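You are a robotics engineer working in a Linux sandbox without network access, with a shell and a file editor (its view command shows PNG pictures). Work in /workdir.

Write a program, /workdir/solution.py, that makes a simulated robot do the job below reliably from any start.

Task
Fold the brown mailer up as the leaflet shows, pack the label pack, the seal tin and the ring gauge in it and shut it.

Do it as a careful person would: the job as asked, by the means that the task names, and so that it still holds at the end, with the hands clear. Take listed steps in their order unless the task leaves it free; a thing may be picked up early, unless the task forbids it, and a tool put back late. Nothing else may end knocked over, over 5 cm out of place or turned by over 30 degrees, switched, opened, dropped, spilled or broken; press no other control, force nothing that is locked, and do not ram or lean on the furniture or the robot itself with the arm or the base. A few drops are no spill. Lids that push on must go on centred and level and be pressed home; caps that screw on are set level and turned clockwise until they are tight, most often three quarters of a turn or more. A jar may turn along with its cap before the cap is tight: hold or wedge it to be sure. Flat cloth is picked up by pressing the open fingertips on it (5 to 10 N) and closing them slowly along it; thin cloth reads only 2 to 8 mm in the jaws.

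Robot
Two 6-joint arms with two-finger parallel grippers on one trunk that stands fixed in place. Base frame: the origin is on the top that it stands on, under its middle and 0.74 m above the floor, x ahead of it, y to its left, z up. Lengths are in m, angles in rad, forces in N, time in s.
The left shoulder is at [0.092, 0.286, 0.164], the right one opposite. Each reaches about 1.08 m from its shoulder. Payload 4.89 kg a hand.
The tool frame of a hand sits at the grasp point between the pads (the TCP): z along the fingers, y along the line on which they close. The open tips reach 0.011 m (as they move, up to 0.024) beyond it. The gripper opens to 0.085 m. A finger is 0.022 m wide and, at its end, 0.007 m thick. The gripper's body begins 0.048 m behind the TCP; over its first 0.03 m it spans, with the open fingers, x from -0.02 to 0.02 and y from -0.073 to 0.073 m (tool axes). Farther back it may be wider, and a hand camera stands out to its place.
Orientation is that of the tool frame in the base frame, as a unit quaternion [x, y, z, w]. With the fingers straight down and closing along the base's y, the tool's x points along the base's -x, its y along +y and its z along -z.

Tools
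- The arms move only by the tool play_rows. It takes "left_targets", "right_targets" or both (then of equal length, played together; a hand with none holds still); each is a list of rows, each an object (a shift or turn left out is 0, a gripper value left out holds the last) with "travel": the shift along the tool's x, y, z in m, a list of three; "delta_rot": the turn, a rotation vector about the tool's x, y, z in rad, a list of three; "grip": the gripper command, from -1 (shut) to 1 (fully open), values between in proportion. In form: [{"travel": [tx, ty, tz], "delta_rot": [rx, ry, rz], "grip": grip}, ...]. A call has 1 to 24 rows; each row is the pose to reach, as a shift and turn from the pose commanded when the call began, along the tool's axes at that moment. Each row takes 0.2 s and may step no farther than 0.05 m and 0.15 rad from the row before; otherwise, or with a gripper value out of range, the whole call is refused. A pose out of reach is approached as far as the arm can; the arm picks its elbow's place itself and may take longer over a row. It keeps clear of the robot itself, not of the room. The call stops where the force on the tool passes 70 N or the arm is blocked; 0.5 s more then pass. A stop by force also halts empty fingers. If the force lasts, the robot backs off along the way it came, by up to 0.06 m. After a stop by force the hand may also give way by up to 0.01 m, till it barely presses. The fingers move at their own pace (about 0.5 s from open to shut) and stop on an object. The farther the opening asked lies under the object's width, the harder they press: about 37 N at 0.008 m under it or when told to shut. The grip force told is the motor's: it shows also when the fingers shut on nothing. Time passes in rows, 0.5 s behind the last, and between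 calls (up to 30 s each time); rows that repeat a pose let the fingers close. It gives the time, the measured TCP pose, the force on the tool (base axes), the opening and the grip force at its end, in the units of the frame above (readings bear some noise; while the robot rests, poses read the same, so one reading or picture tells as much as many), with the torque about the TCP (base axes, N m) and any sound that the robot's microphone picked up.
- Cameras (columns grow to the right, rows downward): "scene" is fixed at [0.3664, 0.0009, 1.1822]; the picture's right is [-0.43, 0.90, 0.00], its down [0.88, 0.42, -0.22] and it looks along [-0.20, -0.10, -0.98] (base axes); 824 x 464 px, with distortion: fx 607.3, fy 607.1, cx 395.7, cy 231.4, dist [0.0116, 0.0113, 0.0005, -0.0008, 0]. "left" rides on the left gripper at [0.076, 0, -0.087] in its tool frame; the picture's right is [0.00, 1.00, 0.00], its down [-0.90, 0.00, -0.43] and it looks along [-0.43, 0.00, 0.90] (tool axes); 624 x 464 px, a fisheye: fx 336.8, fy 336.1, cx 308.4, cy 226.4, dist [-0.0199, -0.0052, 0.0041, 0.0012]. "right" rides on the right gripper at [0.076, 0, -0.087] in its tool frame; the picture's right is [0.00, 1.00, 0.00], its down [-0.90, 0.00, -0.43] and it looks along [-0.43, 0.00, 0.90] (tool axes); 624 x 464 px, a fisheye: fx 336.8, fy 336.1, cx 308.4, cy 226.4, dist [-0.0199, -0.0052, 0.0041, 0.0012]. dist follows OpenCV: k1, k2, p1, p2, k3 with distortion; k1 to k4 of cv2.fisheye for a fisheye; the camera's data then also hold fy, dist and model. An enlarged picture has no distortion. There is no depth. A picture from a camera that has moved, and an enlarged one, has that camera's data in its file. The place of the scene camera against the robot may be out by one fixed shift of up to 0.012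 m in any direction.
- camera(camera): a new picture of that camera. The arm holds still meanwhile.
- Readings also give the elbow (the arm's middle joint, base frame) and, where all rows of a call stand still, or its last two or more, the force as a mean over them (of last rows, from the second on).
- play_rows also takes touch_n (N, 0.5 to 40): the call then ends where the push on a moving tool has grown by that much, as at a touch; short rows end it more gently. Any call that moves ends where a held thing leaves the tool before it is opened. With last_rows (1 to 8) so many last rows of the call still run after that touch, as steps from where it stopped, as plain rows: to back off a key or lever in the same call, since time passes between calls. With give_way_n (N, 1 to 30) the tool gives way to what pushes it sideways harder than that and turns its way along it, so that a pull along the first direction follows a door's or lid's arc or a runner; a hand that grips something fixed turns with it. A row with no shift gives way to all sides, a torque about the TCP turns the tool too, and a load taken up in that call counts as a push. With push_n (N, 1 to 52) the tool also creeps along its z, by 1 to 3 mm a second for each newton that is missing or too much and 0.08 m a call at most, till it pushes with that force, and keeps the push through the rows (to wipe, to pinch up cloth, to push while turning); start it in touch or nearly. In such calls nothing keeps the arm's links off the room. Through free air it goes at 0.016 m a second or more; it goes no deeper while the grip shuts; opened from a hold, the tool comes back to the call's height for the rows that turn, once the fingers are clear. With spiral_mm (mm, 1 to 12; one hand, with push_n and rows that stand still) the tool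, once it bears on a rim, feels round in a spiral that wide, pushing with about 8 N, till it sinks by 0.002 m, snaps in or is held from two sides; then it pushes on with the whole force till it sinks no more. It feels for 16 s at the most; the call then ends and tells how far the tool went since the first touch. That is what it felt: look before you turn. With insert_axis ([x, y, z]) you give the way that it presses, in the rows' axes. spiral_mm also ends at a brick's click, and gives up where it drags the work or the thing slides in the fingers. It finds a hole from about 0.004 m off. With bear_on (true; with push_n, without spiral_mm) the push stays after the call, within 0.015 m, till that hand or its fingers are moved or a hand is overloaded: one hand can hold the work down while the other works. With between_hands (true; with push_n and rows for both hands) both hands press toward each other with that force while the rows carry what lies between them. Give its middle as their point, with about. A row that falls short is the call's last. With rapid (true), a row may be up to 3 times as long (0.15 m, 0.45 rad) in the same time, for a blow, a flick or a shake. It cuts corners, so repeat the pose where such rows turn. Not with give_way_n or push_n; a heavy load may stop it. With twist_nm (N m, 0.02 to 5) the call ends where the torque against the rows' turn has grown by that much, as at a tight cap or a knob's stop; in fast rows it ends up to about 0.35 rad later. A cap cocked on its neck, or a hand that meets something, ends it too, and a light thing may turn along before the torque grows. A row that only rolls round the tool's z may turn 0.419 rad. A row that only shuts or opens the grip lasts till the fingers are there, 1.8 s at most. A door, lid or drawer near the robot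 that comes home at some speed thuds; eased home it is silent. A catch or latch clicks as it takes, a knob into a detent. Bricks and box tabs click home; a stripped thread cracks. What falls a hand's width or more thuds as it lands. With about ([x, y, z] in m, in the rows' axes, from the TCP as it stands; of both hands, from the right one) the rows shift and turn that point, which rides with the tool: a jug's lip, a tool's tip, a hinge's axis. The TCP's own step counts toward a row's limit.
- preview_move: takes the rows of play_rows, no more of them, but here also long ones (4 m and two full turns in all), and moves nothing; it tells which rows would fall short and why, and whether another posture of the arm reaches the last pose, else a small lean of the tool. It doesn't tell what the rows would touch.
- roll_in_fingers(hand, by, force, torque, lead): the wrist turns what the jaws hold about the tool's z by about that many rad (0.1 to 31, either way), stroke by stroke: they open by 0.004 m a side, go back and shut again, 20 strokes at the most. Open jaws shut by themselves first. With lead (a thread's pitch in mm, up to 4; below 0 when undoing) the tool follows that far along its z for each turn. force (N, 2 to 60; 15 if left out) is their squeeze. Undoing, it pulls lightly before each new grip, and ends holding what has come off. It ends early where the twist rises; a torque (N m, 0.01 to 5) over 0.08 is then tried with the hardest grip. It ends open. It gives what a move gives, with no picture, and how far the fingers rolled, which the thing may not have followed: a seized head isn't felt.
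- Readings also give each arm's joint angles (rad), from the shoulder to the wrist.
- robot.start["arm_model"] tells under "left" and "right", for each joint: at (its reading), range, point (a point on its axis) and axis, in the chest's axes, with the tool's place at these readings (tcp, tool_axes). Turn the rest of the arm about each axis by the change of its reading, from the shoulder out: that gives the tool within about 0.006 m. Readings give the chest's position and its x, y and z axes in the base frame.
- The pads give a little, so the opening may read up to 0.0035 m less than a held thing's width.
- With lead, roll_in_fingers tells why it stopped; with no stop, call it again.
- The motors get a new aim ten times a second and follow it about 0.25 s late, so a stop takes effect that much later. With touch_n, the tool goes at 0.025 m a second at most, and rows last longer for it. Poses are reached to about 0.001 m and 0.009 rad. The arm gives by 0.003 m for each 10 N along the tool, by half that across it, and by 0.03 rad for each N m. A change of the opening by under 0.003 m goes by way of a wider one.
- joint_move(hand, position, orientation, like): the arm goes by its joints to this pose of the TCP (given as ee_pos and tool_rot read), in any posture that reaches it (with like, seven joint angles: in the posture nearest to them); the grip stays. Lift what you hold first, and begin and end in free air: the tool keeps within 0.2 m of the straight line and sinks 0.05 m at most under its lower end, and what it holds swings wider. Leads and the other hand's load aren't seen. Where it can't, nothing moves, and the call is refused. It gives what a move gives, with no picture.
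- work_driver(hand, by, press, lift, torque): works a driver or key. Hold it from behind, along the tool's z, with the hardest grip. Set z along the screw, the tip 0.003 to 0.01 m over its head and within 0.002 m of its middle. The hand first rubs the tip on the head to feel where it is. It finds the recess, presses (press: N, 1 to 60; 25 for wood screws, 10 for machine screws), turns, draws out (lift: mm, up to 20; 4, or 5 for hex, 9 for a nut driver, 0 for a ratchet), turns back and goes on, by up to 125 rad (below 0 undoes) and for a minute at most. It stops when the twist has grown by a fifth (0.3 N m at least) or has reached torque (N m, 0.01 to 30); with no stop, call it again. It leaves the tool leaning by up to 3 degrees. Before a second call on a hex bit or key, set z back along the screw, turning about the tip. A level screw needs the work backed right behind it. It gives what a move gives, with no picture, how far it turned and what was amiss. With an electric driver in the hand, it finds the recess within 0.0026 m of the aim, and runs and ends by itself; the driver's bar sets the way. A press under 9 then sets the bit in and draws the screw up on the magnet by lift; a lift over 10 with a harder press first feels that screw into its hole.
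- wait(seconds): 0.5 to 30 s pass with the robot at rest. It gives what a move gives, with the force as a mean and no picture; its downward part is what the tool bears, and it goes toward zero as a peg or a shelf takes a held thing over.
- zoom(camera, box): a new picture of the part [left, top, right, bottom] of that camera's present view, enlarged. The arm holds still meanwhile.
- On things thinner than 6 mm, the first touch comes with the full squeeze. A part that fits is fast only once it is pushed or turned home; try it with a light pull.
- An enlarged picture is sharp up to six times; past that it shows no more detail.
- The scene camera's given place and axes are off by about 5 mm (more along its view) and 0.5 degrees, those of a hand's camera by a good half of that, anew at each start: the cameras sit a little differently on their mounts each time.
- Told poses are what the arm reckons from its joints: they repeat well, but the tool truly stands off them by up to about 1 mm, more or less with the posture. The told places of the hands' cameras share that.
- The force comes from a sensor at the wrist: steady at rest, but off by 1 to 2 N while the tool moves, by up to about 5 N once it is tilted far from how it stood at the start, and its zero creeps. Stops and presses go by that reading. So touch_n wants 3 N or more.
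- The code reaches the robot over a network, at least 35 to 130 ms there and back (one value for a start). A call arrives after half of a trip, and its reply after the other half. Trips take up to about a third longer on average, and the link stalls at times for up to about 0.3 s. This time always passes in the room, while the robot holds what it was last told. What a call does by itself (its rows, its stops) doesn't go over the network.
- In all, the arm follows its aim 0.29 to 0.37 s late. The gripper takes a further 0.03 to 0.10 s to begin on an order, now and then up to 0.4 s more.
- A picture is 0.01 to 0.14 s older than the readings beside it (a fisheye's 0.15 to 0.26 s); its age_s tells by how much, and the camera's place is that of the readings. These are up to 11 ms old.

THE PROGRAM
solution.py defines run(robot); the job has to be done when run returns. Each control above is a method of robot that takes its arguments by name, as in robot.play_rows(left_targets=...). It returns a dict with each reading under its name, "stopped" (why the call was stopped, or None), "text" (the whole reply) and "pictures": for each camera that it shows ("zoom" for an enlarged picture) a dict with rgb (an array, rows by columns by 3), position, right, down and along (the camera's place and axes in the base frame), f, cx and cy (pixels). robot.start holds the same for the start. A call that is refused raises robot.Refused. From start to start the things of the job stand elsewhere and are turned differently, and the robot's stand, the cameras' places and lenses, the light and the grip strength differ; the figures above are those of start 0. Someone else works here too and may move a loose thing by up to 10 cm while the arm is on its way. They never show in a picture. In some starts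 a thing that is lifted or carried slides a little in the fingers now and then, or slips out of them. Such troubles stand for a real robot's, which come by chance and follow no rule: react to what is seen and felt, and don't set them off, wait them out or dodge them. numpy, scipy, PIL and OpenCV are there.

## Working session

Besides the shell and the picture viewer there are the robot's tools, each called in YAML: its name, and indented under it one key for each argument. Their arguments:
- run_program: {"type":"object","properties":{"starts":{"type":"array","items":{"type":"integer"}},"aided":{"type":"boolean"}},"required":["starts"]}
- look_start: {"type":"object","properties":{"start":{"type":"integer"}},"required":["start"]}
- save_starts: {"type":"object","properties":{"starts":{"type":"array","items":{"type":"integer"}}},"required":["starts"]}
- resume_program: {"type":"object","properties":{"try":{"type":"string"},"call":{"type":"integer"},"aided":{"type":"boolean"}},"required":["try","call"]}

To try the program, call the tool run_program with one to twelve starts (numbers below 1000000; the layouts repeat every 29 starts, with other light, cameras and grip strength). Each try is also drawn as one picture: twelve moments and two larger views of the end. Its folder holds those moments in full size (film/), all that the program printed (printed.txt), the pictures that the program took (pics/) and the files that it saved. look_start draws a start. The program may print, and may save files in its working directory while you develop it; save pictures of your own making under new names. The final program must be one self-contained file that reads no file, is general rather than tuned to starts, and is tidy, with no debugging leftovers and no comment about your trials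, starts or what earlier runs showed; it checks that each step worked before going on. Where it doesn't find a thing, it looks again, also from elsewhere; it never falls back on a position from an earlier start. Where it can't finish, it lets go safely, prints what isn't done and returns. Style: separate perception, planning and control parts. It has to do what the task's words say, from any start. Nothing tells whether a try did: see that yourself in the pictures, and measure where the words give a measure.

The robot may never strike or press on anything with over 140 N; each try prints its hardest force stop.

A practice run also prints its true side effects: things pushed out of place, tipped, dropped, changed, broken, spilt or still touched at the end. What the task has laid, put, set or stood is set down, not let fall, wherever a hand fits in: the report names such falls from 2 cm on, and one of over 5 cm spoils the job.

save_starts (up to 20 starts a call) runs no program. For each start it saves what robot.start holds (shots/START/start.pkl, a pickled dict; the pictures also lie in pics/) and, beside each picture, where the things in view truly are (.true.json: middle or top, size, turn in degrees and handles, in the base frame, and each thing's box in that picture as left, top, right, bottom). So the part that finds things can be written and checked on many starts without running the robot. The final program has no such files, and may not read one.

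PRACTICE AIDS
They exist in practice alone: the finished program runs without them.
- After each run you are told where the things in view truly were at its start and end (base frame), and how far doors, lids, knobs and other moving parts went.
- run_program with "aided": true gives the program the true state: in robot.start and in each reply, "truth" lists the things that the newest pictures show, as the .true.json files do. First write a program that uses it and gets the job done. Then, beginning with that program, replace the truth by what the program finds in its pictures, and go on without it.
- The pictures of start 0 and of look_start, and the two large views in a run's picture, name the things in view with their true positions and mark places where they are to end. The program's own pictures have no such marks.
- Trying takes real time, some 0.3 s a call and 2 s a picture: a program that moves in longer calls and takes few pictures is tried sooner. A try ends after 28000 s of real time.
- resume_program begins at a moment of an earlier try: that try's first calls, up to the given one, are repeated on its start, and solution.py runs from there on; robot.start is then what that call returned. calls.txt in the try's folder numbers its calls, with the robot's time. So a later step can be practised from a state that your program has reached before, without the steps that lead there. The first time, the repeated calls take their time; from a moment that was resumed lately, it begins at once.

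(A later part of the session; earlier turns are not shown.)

run_program:
  starts: [58,61,44,51,56,82,34,35,41,42,46,47]
  aided: true

```text
start 58: the program ran to its end; ended at 1024 s after 398 calls; force stops 0; side effects: none; picture: runs/044_start58/film.png
truly, at the start (base frame, m): brown mailer middle [0.198, -0.028, 0.002], turned 64.0 degrees; label pack middle [0.263, -0.337, 0.008], turned -101.0 degrees; brown mailer inside top [0.194, -0.026, 0.003], turned 64.0 degrees; seal tin middle [0.245, 0.311, 0.008], turned -179.0 degrees; ring gauge middle [0.006, 0.213, 0.008], turned 114.0 degrees; brown mailer right inner wall middle [0.286, 0.151, 0.002], turned to 0.0 degrees (shut 90.0, open 0.0); brown mailer right wall top middle [0.27, 0.119, 0.002], turned to 0.0 degrees (shut 90.0, open 0.0); brown mailer right front ear middle [0.328, 0.036, 0.002], turned to -0.0 degrees (shut 90.0, open 0.0); brown mailer right outer wall middle [0.254, 0.086, 0.002], turned to -0.0 degrees (shut 90.0, open 0.0)
truly, at the end (base frame, m): brown mailer middle [0.331, 0.0, 0.002], turned 89.0 degrees; brown mailer right wall top middle [0.333, 0.09, 0.069], turned to 80.9 degrees (shut 90.0, open 0.0); brown mailer right outer wall middle [0.333, 0.093, 0.035], turned to 89.7 degrees (shut 90.0, open 0.0); brown mailer right inner wall middle [0.333, 0.086, 0.037], turned to 98.5 degrees (shut 90.0, open 0.0); brown mailer lid middle [0.331, 0.0, 0.066], turned to 91.2 degrees (shut 90.0, open 0.0); brown mailer front wall middle [0.388, -0.002, 0.035], turned to 88.8 degrees (shut 90.0, open 0.0); brown mailer tuck flap middle [0.385, -0.002, 0.034], turned to 88.4 degrees (shut 90.0, open 0.0); brown mailer left wall top middle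 [0.329, -0.091, 0.069], turned to 79.7 degrees (shut 90.0, open 0.0); brown mailer left lid wing middle [0.328, -0.081, 0.041], turned to 92.5 degrees (shut 90.0, open 0.0); brown mailer back wall middle [0.275, 0.001, 0.035], turned to 91.1 degrees (shut 90.0, open 0.0); brown mailer left outer wall middle [0.329, -0.094, 0.035], turned to 89.7 degrees (shut 90.0, open 0.0); brown mailer left inner wall middle [0.329, -0.087, 0.037], turned to 99.6 degrees (shut 90.0, open 0.0)
truly, parts that move: brown mailer right inner wall turns from 90 (shut) to 0 (open) degrees: 0 at the start, 0 to 109.8 on the way, 98.5 at the end; brown mailer right wall top turns from 90 (shut) to 0 (open) degrees: 0 at the start, -1 to 92.8 on the way, 80.9 at the end; brown mailer right front ear turns from 90 (shut) to 0 (open) degrees: -0 at the start, -14.3 to 156 on the way, 89.7 at the end; brown mailer right outer wall turns from 90 (shut) to 0 (open) degrees: -0 at the start, -0 to 90.4 on the way, 89.7 at the end; brown mailer left front ear turns from 90 (shut) to 0 (open) degrees: -0 at the start, -14.3 to 155.1 on the way, 89.5 at the end; brown mailer front wall turns from 90 (shut) to 0 (open) degrees: 0 at the start, 0 to 143.3 on the way, 88.8 at the end; brown mailer right back ear turns from 90 (shut) to 0 (open) degrees: 0 at the start, -10.1 to 157.1 on the way, 89.7 at the end; brown mailer back wall turns from 90 (shut) to 0 (open) degrees: -0 at the start, -0 to 141 on the way, 91.1 at the end
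e track [0.  0.4] -0.4 0.97 tf 60/60 lid -1/0
371 942s after F [-2,5,1] [0,4,1] tf=60
== 20 shutting the lid 371
380 968s astride F [0,3,27] [1,4,3] tf=76
381 972s 36 F [-1,3,27] [1,3,4] lid=32 tf=91
382 974s swung F [0,3,27] [-1,-1,4] lid=48 tf=125
383 976s entered F [0,3,27] [-1,1,4] lid=64 tf=116
384 980s home F [-1,2,26] [0,2,4] lid=91 tf=88 box [ 0 -2  2] 1 0
  see track [-0.3  0.7] -0.3 0.95 lid 80/91 tf 93/88
  see sees_shut True [0. 0. 0. 0. 0. 0. 0. 0. 0.]
398 1024s after F [-2,3,1] [0,4,1] 
The mailer is folded, packed and shut.
                                                                                                                                                                                                                                                                                                                                                                                                                                                                                                                                                                                                                                                                                                                                                                                                                                                                                                                                                                                                                                                                                                                                                                                                                                                                                                                                                                                                                                                                                                                                                                                                                                                                                                                                                                                                                                                                                                                               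                                             
MB 208 cpu 88
BRIEF 13:stmx0 last 20 shutting the lid

start 61: the program ran to its end; ended at 1026 s after 422 calls; force stops 0; side effects: none; picture: runs/044_start61/film.png
truly, at the start (base frame, m): brown mailer middle [0.247, 0.05, 0.002], turned 108.0 degrees; brown mailer inside top [0.244, 0.049, 0.003], turned 108.0 degrees; ring gauge middle [0.232, 0.312, 0.008], turned -70.0 degrees; brown mailer left front ear middle [0.367, -0.032, 0.002], turned to -0.0 degrees (shut 90.0, open 0.0); brown mailer front wall middle [0.333, 0.078, 0.002], turned to 0.0 degrees (shut 90.0, open 0.0); brown mailer left inner wall middle [0.309, -0.14, 0.002], turned to 0.0 degrees (shut 90.0, open 0.0); brown mailer left wall top middle [0.298, -0.105, 0.002], turned to 0.0 degrees (shut 90.0, open 0.0); brown mailer left outer wall middle [0.286, -0.07, 0.002], turned to 0.0 degrees (shut 90.0, open 0.0)
truly, at the end (base frame, m): brown mailer middle [0.331, -0.001, 0.002], turned 88.0 degrees; brown mailer right wall top middle [0.334, 0.089, 0.069], turned to 81.8 degrees (shut 90.0, open 0.0); brown mailer right outer wall middle [0.334, 0.092, 0.035], turned to 89.7 degrees (shut 90.0, open 0.0); brown mailer right inner wall middle [0.334, 0.085, 0.037], turned to 97.6 degrees (shut 90.0, open 0.0); brown mailer lid middle [0.331, -0.001, 0.066], turned to 91.2 degrees (shut 90.0, open 0.0); brown mailer front wall middle [0.388, -0.003, 0.035], turned to 88.9 degrees (shut 90.0, open 0.0); brown mailer tuck flap middle [0.385, -0.003, 0.034], turned to 88.4 degrees (shut 90.0, open 0.0); brown mailer left wall top middle [0.328, -0.091, 0.069], turned to 80.4 degrees (shut 90.0, open 0.0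); brown mailer left lid wing middle [0.327, -0.082, 0.041], turned to 91.9 degrees (shut 90.0, open 0.0); brown mailer left outer wall middle [0.328, -0.095, 0.035], turned to 89.7 degrees (shut 90.0, open 0.0); brown mailer left inner wall middle [0.328, -0.088, 0.037], turned to 98.9 degrees (shut 90.0, open 0.0); brown mailer back wall middle [0.275, 0.001, 0.035], turned to 91.1 degrees (shut 90.0, open 0.0)
truly, parts that move: brown mailer left front ear turns from 90 (shut) to 0 (open) degrees: -0 at the start, -12.1 to 154.8 on the way, 89.5 at the end; brown mailer front wall turns from 90 (shut) to 0 (open) degrees: 0 at the start, 0 to 142.2 on the way, 88.9 at the end; brown mailer left inner wall turns from 90 (shut) to 0 (open) degrees: 0 at the start, 0 to 110.3 on the way, 98.9 at the end; brown mailer left wall top turns from 90 (shut) to 0 (open) degrees: 0 at the start, -0.8 to 92.3 on the way, 80.4 at the end; brown mailer left outer wall turns from 90 (shut) to 0 (open) degrees: 0 at the start, 0 to 90.4 on the way, 89.7 at the end; brown mailer right front ear turns from 90 (shut) to 0 (open) degrees: -0 at the start, -12.1 to 156.6 on the way, 89.8 at the end; brown mailer right inner wall turns from 90 (shut) to 0 (open) degrees: 0 at the start, 0 to 109.8 on the way, 97.6 at the end; brown mailer right wall top turns from 90 (shut) to 0 (open) degrees: 0 at the start, -1.1 to 92.2 on the way, 81.8 at the end
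.5] -0.7 0.96 tf 61/61 lid -1/-0
394 946s after F [4,5,3] [2,0,0] bw=89 tf=61
== 21 shutting the lid 394
403 971s astride F [1,6,28] [0,-1,1] lid=2 tf=74
404 974s 36 F [1,5,27] [0,0,3] lid=32 tf=91
405 977s swung F [1,5,28] [0,-3,3] lid=47 tf=125
406 979s entered F [1,4,27] [0,-1,3] lid=63 tf=116
407 982s home F [1,5,27] [1,0,3] lid=91 tf=88 box [ 1 -3  2] 1 0
  see track [-0.6  0.7] -0.6 0.94 lid 81/91 tf 92/88
  see sees_shut True [0. 0. 0. 0. 0. 0. 0. 0. 0.]
422 1026s after F [2,5,3] [2,0,1] bw=91
The mailer is folded, packed and shut.
                                                                                                                                                                                                                                                                                                                                                                                                                                                                                                                                                                                                                                                                                                                                                                                                                                                                                                                                                                                                                                                                                                                                                                                                                                                                                                                                                                                                                                                                                                                                                                                                                                                                                                                                                                                                                                                                                                                               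                                             
MB 209 cpu 87
BRIEF 14:stmx0 last 21 shutting the lid

start 44: the program ran to its end; ended at 1057 s after 409 calls; force stops 0; side effects: none; picture: runs/044_start44/film.png
truly, at the start (base frame, m): brown mailer middle [0.229, 0.024, 0.002], turned 101.0 degrees; label pack middle [0.126, -0.266, 0.008], turned -155.0 degrees; brown mailer inside top [0.225, 0.023, 0.003], turned 101.0 degrees; seal tin middle [0.172, 0.361, 0.008], turned -163.0 degrees; ring gauge middle [0.019, 0.226, 0.008], turned -32.0 degrees; brown mailer left front ear middle [0.339, -0.071, 0.002], turned to -0.0 degrees (shut 90.0, open 0.0); brown mailer front wall middle [0.317, 0.042, 0.002], turned to 0.0 degrees (shut 90.0, open 0.0); brown mailer left outer wall middle [0.254, -0.101, 0.002], turned to -0.0 degrees (shut 90.0, open 0.0); brown mailer left wall top middle [0.261, -0.137, 0.002], turned to 0.0 degrees (shut 90.0, open 0.0); brown mailer left inner wall middle [0.269, -0.172, 0.002], turned to 0.0 degrees (shut 90.0, open 0.0); brown mailer right front ear middle [0.293, 0.154, 0.002], turned to -0.0 degrees (shut 90.0, open 0.0)
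truly, at the end (base frame, m): brown mailer middle [0.334, 0.0, 0.002], turned 89.0 degrees; brown mailer right wall top middle [0.336, 0.09, 0.069], turned to 81.0 degrees (shut 90.0, open 0.0); brown mailer right outer wall middle [0.336, 0.093, 0.035], turned to 89.7 degrees (shut 90.0, open 0.0); brown mailer right inner wall middle [0.336, 0.086, 0.037], turned to 98.3 degrees (shut 90.0, open 0.0); brown mailer lid middle [0.334, 0.0, 0.066], turned to 91.2 degrees (shut 90.0, open 0.0); brown mailer front wall middle [0.391, -0.002, 0.035], turned to 88.8 degrees (shut 90.0, open 0.0); brown mailer tuck flap middle [0.388, -0.002, 0.034], turned to 88.4 degrees (shut 90.0, open 0.0); brown mailer left wall top middle [0.332, -0.091, 0.069], turned to 81.0 degrees (shut 90.0, open 0.0); brown mailer left lid wing middle [0.331, -0.082, 0.041], turned to 91.8 degrees (shut 90.0, open 0.0); brown mailer left outer wall middle [0.332, -0.094, 0.035], turned to 89.7 degrees (shut 90.0, open 0.0); brown mailer left inner wall middle [0.332, -0.087, 0.037], turned to 98.3 degrees (shut 90.0, open 0.0); brown mailer back wall middle [0.278, 0.001, 0.035], turned to 91.1 degrees (shut 90.0, open 0.0)
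truly, parts that move: brown mailer left front ear turns from 90 (shut) to 0 (open) degrees: -0 at the start, -8.3 to 157.9 on the way, 89.5 at the end; brown mailer front wall turns from 90 (shut) to 0 (open) degrees: 0 at the start, 0 to 140.5 on the way, 88.8 at the end; brown mailer left outer wall turns from 90 (shut) to 0 (open) degrees: -0 at the start, -0 to 90.4 on the way, 89.7 at the end; brown mailer left wall top turns from 90 (shut) to 0 (open) degrees: 0 at the start, -0.8 to 89.8 on the way, 81 at the end; brown mailer left inner wall turns from 90 (shut) to 0 (open) degrees: 0 at the start, 0 to 109.9 on the way, 98.3 at the end; brown mailer right front ear turns from 90 (shut) to 0 (open) degrees: -0 at the start, -8.3 to 157.4 on the way, 89.8 at the end; brown mailer right inner wall turns from 90 (shut) to 0 (open) degrees: 0 at the start, 0 to 110.3 on the way, 98.3 at the end; brown mailer right wall top turns from 90 (shut) to 0 (open) degrees: 0 at the start, -1 to 92.2 on the way, 81 at the end
379
388 996s astride F [1,4,26] [-2,0,2] tf=75
389 1000s 36 F [1,3,25] [-2,1,4] lid=32 tf=92
  # 390 play_rows stopped in row 9 (right hand): the held thing left the tool; the commanded pose is now the measured one
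392 1006s swung F [2,0,28] [-3,-2,3] lid=46 tf=122
393 1008s entered F [2,1,27] [-2,-1,4] lid=64 tf=114
394 1011s home F [3,0,27] [-1,0,3] lid=91 tf=88
  see track [-0.9  0.6] -0.2 0.95 lid 80/91 tf 93/88
  see sees_shut True [0. 0. 0. 0. 0. 0. 0. 0. 0.]
409 1057s after F [0,1,2] [-3,1,0] 
The mailer is folded, packed and shut.
                                                                                                                                                                                                                                                                                                                                                                                                                                                                                                                                                                                                                                                                                                                                                                                                                                                                                                                                                                                                                                                                                                                                                                                                                                                                                                                                                                                                                                                                                                                                                                                                                                                                                                                                                                                                                                                                                                                                                                            
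MB 208 cpu 84
BRIEF 13:stmx0 last 20 shutting the lid

start 51: the program ran to its end; ended at 1100 s after 430 calls; force stops 0; side effects: none; picture: runs/044_start51/film.png
truly, at the start (base frame, m): brown mailer middle [0.194, -0.115, 0.002], turned 106.0 degrees; label pack middle [0.197, -0.435, 0.008], turned -141.0 degrees; brown mailer inside top [0.19, -0.116, 0.003], turned 106.0 degrees; seal tin middle [0.206, 0.215, 0.008], turned 26.0 degrees; ring gauge middle [0.026, 0.229, 0.008], turned -94.0 degrees; brown mailer right front ear middle [0.248, 0.02, 0.002], turned to -0.0 degrees (shut 90.0, open 0.0); brown mailer front wall middle [0.281, -0.09, 0.002], turned to 0.0 degrees (shut 90.0, open 0.0)
truly, at the end (base frame, m): brown mailer middle [0.331, -0.002, 0.002], turned 88.0 degrees; brown mailer right wall top middle [0.335, 0.088, 0.069], turned to 80.8 degrees (shut 90.0, open 0.0); brown mailer right front ear middle [0.367, 0.087, 0.034], turned to 89.7 degrees (shut 90.0, open 0.0); brown mailer right outer wall middle [0.335, 0.091, 0.035], turned to 89.7 degrees (shut 90.0, open 0.0); brown mailer right lid wing middle [0.334, 0.079, 0.041], turned to 92.2 degrees (shut 90.0, open 0.0); brown mailer right inner wall middle [0.335, 0.084, 0.037], turned to 98.5 degrees (shut 90.0, open 0.0); brown mailer lid middle [0.331, -0.002, 0.066], turned to 91.2 degrees (shut 90.0, open 0.0); brown mailer front wall middle [0.389, -0.004, 0.035], turned to 88.8 degrees (shut 90.0, open 0.0); brown mailer tuck flap middle [0.385, -0.004, 0.034], turned to 88.4 degrees (shut 90.0, open 0.0); brown mailer left wall top middle [0.328, -0.092, 0.069], turned to 80.3 degrees (shut 90.0, open 0.0); brown mailer left lid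 wing middle [0.327, -0.083, 0.041], turned to 92.5 degrees (shut 90.0, open 0.0); brown mailer left outer wall middle [0.328, -0.095, 0.035], turned to 89.7 degrees (shut 90.0, open 0.0); brown mailer back wall middle [0.276, 0.0, 0.035], turned to 91.1 degrees (shut 90.0, open 0.0); brown mailer left inner wall middle [0.328, -0.088, 0.037], turned to 99.0 degrees (shut 90.0, open 0.0)
truly, parts that move: brown mailer right front ear turns from 90 (shut) to 0 (open) degrees: -0 at the start, -12.8 to 155.8 on the way, 89.7 at the end; brown mailer front wall turns from 90 (shut) to 0 (open) degrees: 0 at the start, 0 to 142.5 on the way, 88.8 at the end; brown mailer left inner wall turns from 90 (shut) to 0 (open) degrees: 0 at the start, 0 to 110.9 on the way, 99 at the end; brown mailer left wall top turns from 90 (shut) to 0 (open) degrees: 0 at the start, -0.8 to 92.6 on the way, 80.3 at the end; brown mailer left front ear turns from 90 (shut) to 0 (open) degrees: -0 at the start, -12.8 to 157.3 on the way, 89.5 at the end; brown mailer left outer wall turns from 90 (shut) to 0 (open) degrees: -0 at the start, -0 to 90.4 on the way, 89.7 at the end; brown mailer left back ear turns from 90 (shut) to 0 (open) degrees: 0 at the start, -13.8 to 154.2 on the way, 89.5 at the end; brown mailer right outer wall turns from 90 (shut) to 0 (open) degrees: -0 at the start, -0 to 90.4 on the way, 89.7 at the end
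409 1040s astride F [1,3,27] [2,-1,1] lid=2 tf=74
410 1043s 36 F [1,2,27] [1,0,4] lid=32 tf=90
  # 411 play_rows stopped in row 9 (right hand): the held thing left the tool; the commanded pose is now the measured one
413 1049s swung F [4,4,34] [0,-3,2] lid=47 tf=122
414 1051s entered F [4,3,34] [0,-2,4] lid=64 tf=114
415 1054s home F [3,3,34] [1,-1,1] lid=91 tf=88
  see track [-0.2 -0.3] -0.7 0.91 lid 81/91 tf 91/88
  see sees_shut True [0. 0. 0. 0. 0. 0. 0. 0. 0.]
430 1100s after F [1,1,4] [1,0,-1] 
The mailer is folded, packed and shut.
                                                                                                                                                                                                                                                                                                                                                                                                                                                                                                                                                                                                                                                                                                                                                                                                                                                                                                                                                                                                                                                                                                                                                                                                                                                                                                                                                                                                                                                                                                                                                                                                                                                                                                                                                                                                                                                                                                                               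                                             
MB 212 cpu 93
BRIEF 14:stmx0 last 21 shutting the lid

start 56: the program ran to its end; ended at 1016 s after 410 calls; force stops 0; side effects: none; picture: runs/044_start56/film.png
truly, at the start (base frame, m): brown mailer middle [0.238, -0.062, 0.002], turned 64.0 degrees; label pack middle [0.257, -0.312, 0.008], turned 154.0 degrees; brown mailer inside top [0.235, -0.06, 0.003], turned 64.0 degrees; seal tin middle [0.176, 0.236, 0.008], turned 81.0 degrees; ring gauge middle [0.025, 0.187, 0.008], turned 172.0 degrees; brown mailer right inner wall middle [0.327, 0.118, 0.002], turned to 0.0 degrees (shut 90.0, open 0.0); brown mailer right front ear middle [0.368, 0.002, 0.002], turned to -0.0 degrees (shut 90.0, open 0.0); brown mailer right wall top middle [0.31, 0.085, 0.002], turned to 0.0 degrees (shut 90.0, open 0.0); brown mailer right outer wall middle [0.294, 0.052, 0.002], turned to -0.0 degrees (shut 90.0, open 0.0); brown mailer front wall middle [0.319, -0.101, 0.002], turned to 0.0 degrees (shut 90.0, open 0.0); brown mailer right back ear middle [0.209, 0.081, 0.002], turned to 0.0 degrees (shut 90.0, open 0.0)
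truly, at the end (base frame, m): brown mailer middle [0.333, -0.002, 0.002], turned 87.0 degrees; brown mailer right wall top middle [0.337, 0.088, 0.069], turned to 80.3 degrees (shut 90.0, open 0.0); brown mailer right outer wall middle [0.338, 0.091, 0.035], turned to 89.7 degrees (shut 90.0, open 0.0); brown mailer right inner wall middle [0.337, 0.084, 0.037], turned to 99.0 degrees (shut 90.0, open 0.0); brown mailer lid middle [0.332, -0.002, 0.066], turned to 91.2 degrees (shut 90.0, open 0.0); brown mailer front wall middle [0.39, -0.005, 0.035], turned to 88.9 degrees (shut 90.0, open 0.0); brown mailer tuck flap middle [0.386, -0.005, 0.034], turned to 88.4 degrees (shut 90.0, open 0.0); brown mailer left wall top middle [0.328, -0.092, 0.069], turned to 81.8 degrees (shut 90.0, open 0.0); brown mailer back wall middle [0.277, 0.001, 0.035], turned to 91.1 degrees (shut 90.0, open 0.0); brown mailer left lid wing middle [0.327, -0.083, 0.041], turned to 91.9 degrees (shut 90.0, open 0.0); brown mailer left outer wall middle [0.327, -0.095, 0.035], turned to 89.6 degrees (shut 90.0, open 0.0); brown mailer left inner wall middle [0.328, -0.088, 0.037], turned to 97.5 degrees (shut 90.0, open 0.0)
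truly, parts that move: brown mailer right inner wall turns from 90 (shut) to 0 (open) degrees: 0 at the start, 0 to 110.1 on the way, 99 at the end; brown mailer right front ear turns from 90 (shut) to 0 (open) degrees: -0 at the start, -14.4 to 157.4 on the way, 89.8 at the end; brown mailer right wall top turns from 90 (shut) to 0 (open) degrees: 0 at the start, -1.1 to 91 on the way, 80.3 at the end; brown mailer right outer wall turns from 90 (shut) to 0 (open) degrees: -0 at the start, -0.4 to 90.4 on the way, 89.7 at the end; brown mailer front wall turns from 90 (shut) to 0 (open) degrees: 0 at the start, 0 to 143.3 on the way, 88.9 at the end; brown mailer right back ear turns from 90 (shut) to 0 (open) degrees: 0 at the start, -11.7 to 155.2 on the way, 89.7 at the end; brown mailer left front ear turns from 90 (shut) to 0 (open) degrees: -0 at the start, -14.4 to 157.6 on the way, 89.5 at the end; brown mailer left inner wall turns from 90 (shut) to 0 (open) degrees: 0 at the start, 0 to 110.3 on the way, 97.5 at the end
 tf=102
  see track [ 0.6 -0.8] -0.3 0.96 tf 60/60 lid -0/0
383 933s after F [-3,-4,1] [1,0,1] tf=60
== 21 shutting the lid 383
392 959s astride F [0,2,25] [0,0,1] lid=2 tf=74
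393 963s 36 F [1,0,25] [0,1,2] lid=32 tf=89
394 966s swung F [1,0,25] [0,-1,3] lid=46 tf=122
395 968s entered F [1,0,25] [0,0,3] lid=64 tf=113
396 972s home F [1,0,24] [0,-1,2] lid=91 tf=88
  see track [ 0.1 -0.1] -0.4 0.89 lid 81/91 tf 90/88
  see sees_shut True [0. 0. 0. 0. 0. 0. 0. 0. 0.]
410 1016s after F [-2,-3,1] [0,0,1] 
The mailer is folded, packed and shut.
                                                                                                                                                                                                                                                                                                                                                                                                                                                                                                                                                                                                                                                                                                                                                                                                                                                                                                                                                                                                                                                                                                                                                                                                                                                                                                                                                                                                                                                                                                                                                                                                                                                                                                                                                                                                                                                                                                                                                                            
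MB 212 cpu 86
BRIEF 14:stmx0 last 21 shutting the lid

start 82: the program ran to its end; ended at 335 s after 154 calls; force stops 0; side effects: none; picture: runs/044_start82/film.png
truly, at the start (base frame, m): brown mailer middle [0.171, 0.26, 0.002], turned 85.0 degrees; label pack middle [0.111, -0.127, 0.008], turned -70.0 degrees; brown mailer inside top [0.167, 0.261, 0.003], turned 85.0 degrees; seal tin middle [0.157, 0.612, 0.008], turned -169.0 degrees; ring gauge middle [0.299, 0.478, 0.008], turned -73.0 degrees; brown mailer left front ear middle [0.251, 0.139, 0.002], turned to -0.0 degrees (shut 90.0, open 0.0); brown mailer front wall middle [0.261, 0.253, 0.002], turned to 0.0 degrees (shut 90.0, open 0.0)
truly, at the end (base frame, m): brown mailer middle [0.582, 0.204, -0.691], turned 39.0 degrees; label pack middle [0.04, -0.17, 0.008], turned -89.0 degrees; brown mailer inside top [0.585, 0.201, -0.692], turned 39.0 degrees; seal tin middle [0.157, 0.612, 0.008], turned -169.0 degrees; ring gauge middle [0.29, 0.56, 0.008], turned -58.0 degrees
truly, parts that move: brown mailer left front ear turns from 90 (shut) to 0 (open) degrees: -0 at the start, -0 to -0 on the way, 0 at the end; brown mailer front wall turns from 90 (shut) to 0 (open) degrees: 0 at the start, 0 to 86.5 on the way, 64.3 at the end; brown mailer right front ear turns from 90 (shut) to 0 (open) degrees: -0 at the start, -0 to 1.5 on the way, 1.5 at the end; brown mailer right outer wall turns from 90 (shut) to 0 (open) degrees: -0 at the start, -0.1 to 4.1 on the way, 4.1 at the end; brown mailer right wall top turns from 90 (shut) to 0 (open) degrees: 0 at the start, -0.8 to 8.5 on the way, 0.4 at the end; brown mailer right inner wall turns from 90 (shut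) to 0 (open) degrees: 0 at the start, 0 to 0.8 on the way, 0 at the end; brown mailer right back ear turns from 90 (shut) to 0 (open) degrees: 0 at the start, 0 to 2.7 on the way, 1.6 at the end; brown mailer back wall turns from 90 (shut) to 0 (open) degrees: -0 at the start, -0.1 to 52.1 on the way, 10.8 at the end
3,-1,7] [-12,3,8] bw=11 lid=36 tf=9 rbe=3 row=4 box [ 166 -113   12] 30 11
  see track [-86.6 180.8] -30.1 0.14 bw 87/11
  # 142 play_rows heard: thud
  see track [-312.2  -10.1] 50.9 0.04 fw 65/64 bw 87/11 lid -3/27 tf 1/1 lfe -0/0 lbe -1/0 llw 4/1 low -2/0 rfe 2/2 rbe 0/2 rlw 0/-1 row 1/4 cpu 20
154 335s after F [0,-1,-1] [2,-2,2] lid=27 tf=1 box [ 205 -236 -691] -51 174
Giving up: the mailer is not seen lying on the table as it should. Not done: fold the mailer up; pack the label pack; pack the seal tin; pack the ring gauge; shut the mailer
                                                                                                                                                                                                                                                                                                                                                                                                                                                                                                                                                                                                                                                                                                                                                                                                                                                                                                                                                                                                                                                                                                                                                                                                                                                                                                                                                                                                                                                                                                                                                                                          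                                                                                                                                                                                                                                                                                                                                                                                  
MB 208 cpu 50
BRIEF last 4 folding the back wall

start 34: the program ran to its end; ended at 967 s after 381 calls; force stops 0; side effects: none; picture: runs/044_start34/film.png
truly, at the start (base frame, m): brown mailer middle [0.254, 0.073, 0.002], turned 124.0 degrees; label pack middle [0.186, -0.335, 0.008], turned 70.0 degrees; brown mailer inside top [0.251, 0.071, 0.003], turned 124.0 degrees; seal tin middle [0.29, 0.308, 0.008], turned -51.0 degrees; ring gauge middle [-0.001, 0.285, 0.008], turned -124.0 degrees; brown mailer left front ear middle [0.392, 0.028, 0.002], turned to -0.0 degrees (shut 90.0, open 0.0); brown mailer left inner wall middle [0.367, -0.092, 0.002], turned to 0.0 degrees (shut 90.0, open 0.0); brown mailer left wall top middle [0.347, -0.062, 0.002], turned to 0.0 degrees (shut 90.0, open 0.0); brown mailer left outer wall middle [0.326, -0.032, 0.002], turned to -0.0 degrees (shut 90.0, open 0.0); brown mailer front wall middle [0.328, 0.124, 0.002], turned to 0.0 degrees (shut 90.0, open 0.0); brown mailer left back ear middle [0.246, -0.072, 0.002], turned to 0.0 degrees (shut 90.0, open 0.0); brown mailer right front ear middle [0.263, 0.218, 0.002], turned to -0.0 degrees (shut 90.0, open 0.0); brown mailer back wall middle [0.18, 0.023, 0.002], turned to -0.0 degrees (shut 90.0, open 0.0); brown mailer left lid wing middle [0.167, -0.115, 0.002],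 turned to 0.0 degrees (shut 90.0, open 0.0); brown mailer right outer wall middle [0.183, 0.178, 0.002], turned to -0.0 degrees (shut 90.0, open 0.0)
truly, at the end (base frame, m): brown mailer right wall top middle [0.352, 0.049, 0.069], turned to 81.0 degrees (shut 90.0, open 0.0); brown mailer right outer wall middle [0.352, 0.052, 0.035], turned to 89.7 degrees (shut 90.0, open 0.0); brown mailer right inner wall middle [0.352, 0.045, 0.037], turned to 98.3 degrees (shut 90.0, open 0.0); brown mailer lid middle [0.35, -0.041, 0.066], turned to 91.2 degrees (shut 90.0, open 0.0); brown mailer left wall top middle [0.35, -0.131, 0.069], turned to 80.5 degrees (shut 90.0, open 0.0); brown mailer front wall middle [0.408, -0.042, 0.035], turned to 88.9 degrees (shut 90.0, open 0.0); brown mailer tuck flap middle [0.405, -0.042, 0.034], turned to 88.4 degrees (shut 90.0, open 0.0); brown mailer left lid wing middle [0.348, -0.122, 0.041], turned to 92.0 degrees (shut 90.0, open 0.0); brown mailer left outer wall middle [0.35, -0.135, 0.035], turned to 89.7 degrees (shut 90.0, open 0.0); brown mailer left inner wall middle [0.35, -0.128, 0.037], turned to 98.8 degrees (shut 90.0, open 0.0); brown mailer back wall middle [0.295, -0.041, 0.035], turned to 91.1 degrees (shut 90.0, open 0.0)
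truly, parts that move: brown mailer left front ear turns from 90 (shut) to 0 (open) degrees: -0 at the start, -13 to 156.7 on the way, 89.5 at the end; brown mailer left inner wall turns from 90 (shut) to 0 (open) degrees: 0 at the start, 0 to 110.7 on the way, 98.8 at the end; brown mailer left wall top turns from 90 (shut) to 0 (open) degrees: 0 at the start, -0.9 to 92.4 on the way, 80.5 at the end; brown mailer left outer wall turns from 90 (shut) to 0 (open) degrees: -0 at the start, -0.3 to 90.4 on the way, 89.7 at the end; brown mailer front wall turns from 90 (shut) to 0 (open) degrees: 0 at the start, 0 to 142.7 on the way, 88.9 at the end; brown mailer left back ear turns from 90 (shut) to 0 (open) degrees: 0 at the start, -6.2 to 157.4 on the way, 89.5 at the end; brown mailer right front ear turns from 90 (shut) to 0 (open) degrees: -0 at the start, -13 to 157.6 on the way, 89.8 at the end; brown mailer back wall turns from 90 (shut) to 0 (open) degrees: -0 at the start, -0 to 138.8 on the way, 91.1 at the end
0,4,25] [0,0,2] lid=2 tf=74
363 915s 36 F [-1,2,23] [1,1,3] lid=33 tf=89
  # 364 play_rows stopped in row 9 (right hand): the held thing left the tool; the commanded pose is now the measured one
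366 921s swung F [1,5,26] [0,-4,5] lid=47 tf=123
367 922s entered F [1,4,26] [1,-2,6] lid=64 tf=116
368 926s home F [1,4,26] [1,0,5] lid=91 tf=88 box [ 0 -2  2] 0 0
  see track [-0.1  0.5] -0.4 0.94 lid 81/91 tf 92/88
  see sees_shut True [0. 0. 0. 0. 0. 0. 0. 0. 0.]
381 967s after F [0,0,0] [1,-2,2] 
The mailer is folded, packed and shut.
                                                                                                                                                                                                                                                                                                                                                                                                                                                                                                                                                                                                                                                                                                                                                                                                                                                                                                                                                                                                                                                                                                                                                                                                                                                                                                                                                                                                                                                                                                                                                                                                                                                                                                                                                                                                                                                                                                                                                                            
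MB 213 cpu 79
BRIEF 3:stmx0 13:stmx0 last 20 shutting the lid

start 35: the program ran to its end; ended at 1009 s after 384 calls; force stops 0; side effects: none; picture: runs/044_start35/film.png
truly, at the start (base frame, m): brown mailer middle [0.318, -0.011, 0.002], turned 90.0 degrees; label pack middle [0.184, -0.286, 0.008], turned 92.0 degrees; brown mailer inside top [0.314, -0.011, 0.003], turned 90.0 degrees; seal tin middle [0.226, 0.336, 0.008], turned 178.0 degrees; ring gauge middle [0.229, 0.253, 0.008], turned -176.0 degrees; brown mailer left front ear middle [0.406, -0.127, 0.002], turned to -0.0 degrees (shut 90.0, open 0.0); brown mailer front wall middle [0.408, -0.012, 0.002], turned to -0.0 degrees (shut 90.0, open 0.0); brown mailer left outer wall middle [0.317, -0.138, 0.002], turned to -0.0 degrees (shut 90.0, open 0.0); brown mailer left wall top middle [0.317, -0.175, 0.002], turned to 0.0 degrees (shut 90.0, open 0.0); brown mailer left inner wall middle [0.317, -0.211, 0.002], turned to 0.0 degrees (shut 90.0, open 0.0); brown mailer right front ear middle [0.408, 0.103, 0.002], turned to -0.0 degrees (shut 90.0, open 0.0); brown mailer right inner wall middle [0.32, 0.189, 0.002], turned to 0.0 degrees (shut 90.0, open 0.0); brown mailer left back ear middle [0.229, -0.126, 0.002], turned to 0.0 degrees (shut 90.0, open 0.0); brown mailer right wall top middle [0.319, 0.153, 0.002], turned to 0.0 degrees (shut 90.0, open 0.0); brown mailer right outer wall middle [0.319, 0.116, 0.002], turned to -0.0 degrees (shut 90.0, open 0.0); brown mailer back wall middle [0.228, -0.01, 0.002], turned to -0.0 degrees (shut 90.0, open 0.0)
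truly, at the end (base frame, m): brown mailer middle [0.348, 0.0, 0.002], turned 89.0 degrees; brown mailer right wall top middle [0.349, 0.09, 0.069], turned to 81.1 degrees (shut 90.0, open 0.0); brown mailer right outer wall middle [0.349, 0.094, 0.035], turned to 89.7 degrees (shut 90.0, open 0.0); brown mailer right inner wall middle [0.349, 0.086, 0.037], turned to 98.2 degrees (shut 90.0, open 0.0); brown mailer lid middle [0.347, 0.0, 0.066], turned to 91.2 degrees (shut 90.0, open 0.0); brown mailer left wall top middle [0.347, -0.09, 0.069], turned to 82.4 degrees (shut 90.0, open 0.0); brown mailer front wall middle [0.405, -0.001, 0.035], turned to 88.9 degrees (shut 90.0, open 0.0); brown mailer tuck flap middle [0.402, -0.001, 0.034], turned to 88.4 degrees (shut 90.0, open 0.0); brown mailer left lid wing middle [0.345, -0.081, 0.041], turned to 91.9 degrees (shut 90.0, open 0.0); brown mailer left outer wall middle [0.347, -0.093, 0.035], turned to 89.6 degrees (shut 90.0, open 0.0); brown mailer left inner wall middle [0.347, -0.086, 0.036], turned to 97.0 degrees (shut 90.0, open 0.0); brown mailer back wall middle [0.292, 0.001, 0.035], turned to 91.1 degrees (shut 90.0, open 0.0)
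truly, parts that move: brown mailer left front ear turns from 90 (shut) to 0 (open) degrees: -0 at the start, -13.7 to 156.7 on the way, 89.5 at the end; brown mailer front wall turns from 90 (shut) to 0 (open) degrees: -0 at the start, -0 to 143 on the way, 88.9 at the end; brown mailer left outer wall turns from 90 (shut) to 0 (open) degrees: -0 at the start, -0 to 90.4 on the way, 89.6 at the end; brown mailer left wall top turns from 90 (shut) to 0 (open) degrees: 0 at the start, -0.7 to 92.8 on the way, 82.4 at the end; brown mailer left inner wall turns from 90 (shut) to 0 (open) degrees: 0 at the start, 0 to 109.9 on the way, 97 at the end; brown mailer right front ear turns from 90 (shut) to 0 (open) degrees: -0 at the start, -13.7 to 157.6 on the way, 89.9 at the end; brown mailer right inner wall turns from 90 (shut) to 0 (open) degrees: 0 at the start, 0 to 110 on the way, 98.2 at the end; brown mailer left back ear turns from 90 (shut) to 0 (open) degrees: 0 at the start, -13.2 to 153.7 on the way, 89.5 at the end
4,25] [0,0,2] lid=2 tf=76
364 953s 36 F [0,3,25] [0,1,3] lid=32 tf=90
  # 365 play_rows stopped in row 9 (right hand): the held thing left the tool; the commanded pose is now the measured one
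367 958s swung F [2,3,27] [-2,-2,1] lid=47 tf=121
368 960s entered F [1,3,27] [0,-1,1] lid=65 tf=113
369 964s home F [1,2,26] [0,0,3] lid=91 tf=88 box [-1 -2  2] -1 0
  see track [0.9 0.6] -0.2 0.97 lid 81/91 tf 92/88
  see sees_shut True [0. 0. 0. 0. 0. 0. 0. 0. 0.]
384 1009s after F [0,0,0] [-1,-1,-3] 
The mailer is folded, packed and shut.
                                                                                                                                                                                                                                                                                                                                                                                                                                                                                                                                                                                                                                                                                                                                                                                                                                                                                                                                                                                                                                                                                                                                                                                                                                                                                                                                                                                                                                                                                                                                                                                                                                                                                                                                                                                                                                                                                                                                                                            
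MB 213 cpu 84
BRIEF 3:stmx0 13:stmx0 last 20 shutting the lid

start 41: the program ran to its end; ended at 1027 s after 411 calls; force stops 0; side effects: none; picture: runs/044_start41/film.png
truly, at the start (base frame, m): brown mailer middle [0.26, -0.038, 0.002], turned 68.0 degrees; label pack middle [0.249, -0.396, 0.008], turned -112.0 degrees; brown mailer inside top [0.257, -0.037, 0.003], turned 68.0 degrees; seal tin middle [0.252, 0.313, 0.008], turned -40.0 degrees; ring gauge middle [0.003, 0.239, 0.008], turned -37.0 degrees; brown mailer left front ear middle [0.299, -0.178, 0.002], turned to -0.0 degrees (shut 90.0, open 0.0); brown mailer front wall middle [0.343, -0.072, 0.002], turned to 0.0 degrees (shut 90.0, open 0.0); brown mailer right front ear middle [0.386, 0.035, 0.002], turned to -0.0 degrees (shut 90.0, open 0.0); brown mailer left outer wall middle [0.212, -0.156, 0.002], turned to -0.0 degrees (shut 90.0, open 0.0); brown mailer left wall top middle [0.198, -0.19, 0.002], turned to 0.0 degrees (shut 90.0, open 0.0)
truly, at the end (base frame, m): brown mailer right wall top middle [0.353, 0.089, 0.069], turned to 81.0 degrees (shut 90.0, open 0.0); brown mailer right outer wall middle [0.354, 0.093, 0.035], turned to 89.7 degrees (shut 90.0, open 0.0); brown mailer right inner wall middle [0.353, 0.086, 0.037], turned to 98.3 degrees (shut 90.0, open 0.0); brown mailer lid middle [0.352, -0.001, 0.066], turned to 91.2 degrees (shut 90.0, open 0.0); brown mailer left wall top middle [0.351, -0.091, 0.069], turned to 80.4 degrees (shut 90.0, open 0.0); brown mailer front wall middle [0.409, -0.002, 0.035], turned to 88.9 degrees (shut 90.0, open 0.0); brown mailer tuck flap middle [0.406, -0.002, 0.034], turned to 88.4 degrees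 (shut 90.0, open 0.0); brown mailer left lid wing middle [0.35, -0.082, 0.041], turned to 92.7 degrees (shut 90.0, open 0.0); brown mailer left outer wall middle [0.351, -0.094, 0.035], turned to 89.7 degrees (shut 90.0, open 0.0); brown mailer left inner wall middle [0.351, -0.087, 0.037], turned to 98.9 degrees (shut 90.0, open 0.0); brown mailer back wall middle [0.296, 0.0, 0.035], turned to 91.1 degrees (shut 90.0, open 0.0)
truly, parts that move: brown mailer left front ear turns from 90 (shut) to 0 (open) degrees: -0 at the start, -12.4 to 156.7 on the way, 89.5 at the end; brown mailer front wall turns from 90 (shut) to 0 (open) degrees: 0 at the start, 0 to 142.4 on the way, 88.9 at the end; brown mailer right front ear turns from 90 (shut) to 0 (open) degrees: -0 at the start, -12.4 to 156.4 on the way, 89.9 at the end; brown mailer left outer wall turns from 90 (shut) to 0 (open) degrees: -0 at the start, -0 to 90.4 on the way, 89.7 at the end; brown mailer left wall top turns from 90 (shut) to 0 (open) degrees: 0 at the start, -0.8 to 92.3 on the way, 80.4 at the end; brown mailer right inner wall turns from 90 (shut) to 0 (open) degrees: 0 at the start, 0 to 110.6 on the way, 98.3 at the end; brown mailer right wall top turns from 90 (shut) to 0 (open) degrees: 0 at the start, -1.1 to 91.9 on the way, 81 at the end; brown mailer left inner wall turns from 90 (shut) to 0 (open) degrees: 0 at the start, 0 to 110.7 on the way, 98.9 at the end
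1 box [-1 -2  2] 0 0
  # 393 play_rows stopped in row 9 (right hand): the held thing left the tool; the commanded pose is now the measured one
395 982s swung F [-1,9,27] [0,-3,4] lid=46 tf=124 box [-1 -2  2] 0 0
396 984s entered F [-1,9,27] [-3,0,4] lid=65 tf=116 box [-1 -2  2] 0 0
397 987s home F [-1,6,26] [1,1,6] lid=91 tf=88 box [-1 -2  2] 0 0
  see track [1.1 0.6] -0.1 0.94 lid 81/91 tf 92/88
  see sees_shut True [0. 0. 0. 0. 0. 0. 0. 0. 0.]
411 1027s after F [-1,1,-3] [-2,0,0] 
The mailer is folded, packed and shut.
                                                                                                                                                                                                                                                                                                                                                                                                                                                                                                                                                                                                                                                                                                                                                                                                                                                                                                                                                                                                                                                                                                                                                                                                                                                                                                                                                                                                                                                                                                                                                                                                                                                                                                                                                                                                                                                                                                                                                 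                           
MB 211 cpu 89
BRIEF 3:stmx0 13:stmx0 14:ptlpx2 last 20 shutting the lid

start 42: the program ran to its end; ended at 954 s after 384 calls; force stops 0; side effects: none; picture: runs/044_start42/film.png
truly, at the start (base frame, m): brown mailer middle [0.287, -0.054, 0.002], turned 78.0 degrees; label pack middle [0.274, -0.444, 0.008], turned -46.0 degrees; brown mailer inside top [0.283, -0.053, 0.003], turned 78.0 degrees; seal tin middle [0.055, 0.271, 0.008], turned 41.0 degrees; ring gauge middle [0.196, 0.251, 0.008], turned 46.0 degrees; brown mailer right front ear middle [0.397, 0.041, 0.002], turned to -0.0 degrees (shut 90.0, open 0.0); brown mailer right inner wall middle [0.328, 0.142, 0.002], turned to 0.0 degrees (shut 90.0, open 0.0); brown mailer right wall top middle [0.321, 0.107, 0.002], turned to 0.0 degrees (shut 90.0, open 0.0); brown mailer right outer wall middle [0.313, 0.071, 0.002], turned to -0.0 degrees (shut 90.0, open 0.0); brown mailer front wall middle [0.375, -0.072, 0.002], turned to 0.0 degrees (shut 90.0, open 0.0); brown mailer right back ear middle [0.224, 0.077, 0.002], turned to 0.0 degrees (shut 90.0, open 0.0)
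truly, at the end (base frame, m): brown mailer middle [0.349, 0.001, 0.002], turned 89.0 degrees; brown mailer right wall top middle [0.351, 0.091, 0.069], turned to 80.9 degrees (shut 90.0, open 0.0); brown mailer right front ear middle [0.383, 0.09, 0.034], turned to 89.7 degrees (shut 90.0, open 0.0); brown mailer right outer wall middle [0.352, 0.094, 0.035], turned to 89.7 degrees (shut 90.0, open 0.0); brown mailer right inner wall middle [0.351, 0.087, 0.037], turned to 98.4 degrees (shut 90.0, open 0.0); brown mailer lid middle [0.349, 0.001, 0.066], turned to 91.2 degrees (shut 90.0, open 0.0); brown mailer front wall middle [0.406, -0.001, 0.035], turned to 89.0 degrees (shut 90.0, open 0.0); brown mailer tuck flap middle [0.403, -0.001, 0.034], turned to 88.4 degrees (shut 90.0, open 0.0); brown mailer left wall top middle [0.347, -0.09, 0.069], turned to 81.9 degrees (shut 90.0, open 0.0); brown mailer left lid wing middle [0.346, -0.081, 0.041], turned to 91.6 degrees (shut 90.0, open 0.0); brown mailer left outer wall middle [0.347, -0.093, 0.035], turned to 89.6 degrees (shut 90.0, open 0.0); brown mailer left inner wall middle [0.347, -0.086, 0.037], turned to 97.5 degrees (shut 90.0, open 0.0); brown mailer back wall middle [0.293, 0.002, 0.035], turned to 91.1 degrees (shut 90.0, open 0.0)
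truly, parts that move: brown mailer right front ear turns from 90 (shut) to 0 (open) degrees: -0 at the start, -13.7 to 156.4 on the way, 89.7 at the end; brown mailer right inner wall turns from 90 (shut) to 0 (open) degrees: 0 at the start, 0 to 109.7 on the way, 98.4 at the end; brown mailer right wall top turns from 90 (shut) to 0 (open) degrees: 0 at the start, -1 to 91.7 on the way, 80.9 at the end; brown mailer right outer wall turns from 90 (shut) to 0 (open) degrees: -0 at the start, -0.8 to 90.4 on the way, 89.7 at the end; brown mailer front wall turns from 90 (shut) to 0 (open) degrees: 0 at the start, 0 to 143 on the way, 89 at the end; brown mailer right back ear turns from 90 (shut) to 0 (open) degrees: 0 at the start, -12.7 to 157.5 on the way, 89.7 at the end; brown mailer left inner wall turns from 90 (shut) to 0 (open) degrees: 0 at the start, 0 to 109.9 on the way, 97.5 at the end; brown mailer left wall top turns from 90 (shut) to 0 (open) degrees: 0 at the start, -0.8 to 92.2 on the way, 81.9 at the end
 astride F [0,3,23] [-1,0,1] lid=2 tf=76
365 900s 36 F [0,3,24] [-4,0,3] lid=32 tf=90
  # 366 play_rows stopped in row 9 (right hand): the held thing left the tool; the commanded pose is now the measured one
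368 906s swung F [2,2,27] [-2,-4,3] lid=47 tf=123
369 908s entered F [2,2,27] [-1,1,2] lid=65 tf=117
370 911s home F [2,1,26] [-1,-2,3] lid=91 tf=88
  see track [-0.9  0.6] -0.3 0.98 lid 81/91 tf 92/88
  see sees_shut True [0. 0. 0. 0. 0. 0. 0. 0. 0.]
384 954s after F [-1,-1,0] [0,-2,-1] 
The mailer is folded, packed and shut.
                                                                                                                                                                                                                                                                                                                                                                                                                                                                                                                                                                                                                                                                                                                                                                                                                                                                                                                                                                                                                                                                                                                                                                                                                                                                                                                                                                                                                                                                                                                                                                                                                                                                                                                                                                                                                                                                                                                                                                            
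MB 212 cpu 78
BRIEF 3:stmx0 13:stmx0 last 20 shutting the lid

start 46: the program ran to its end; ended at 1003 s after 400 calls; force stops 0; side effects: none; picture: runs/044_start46/film.png
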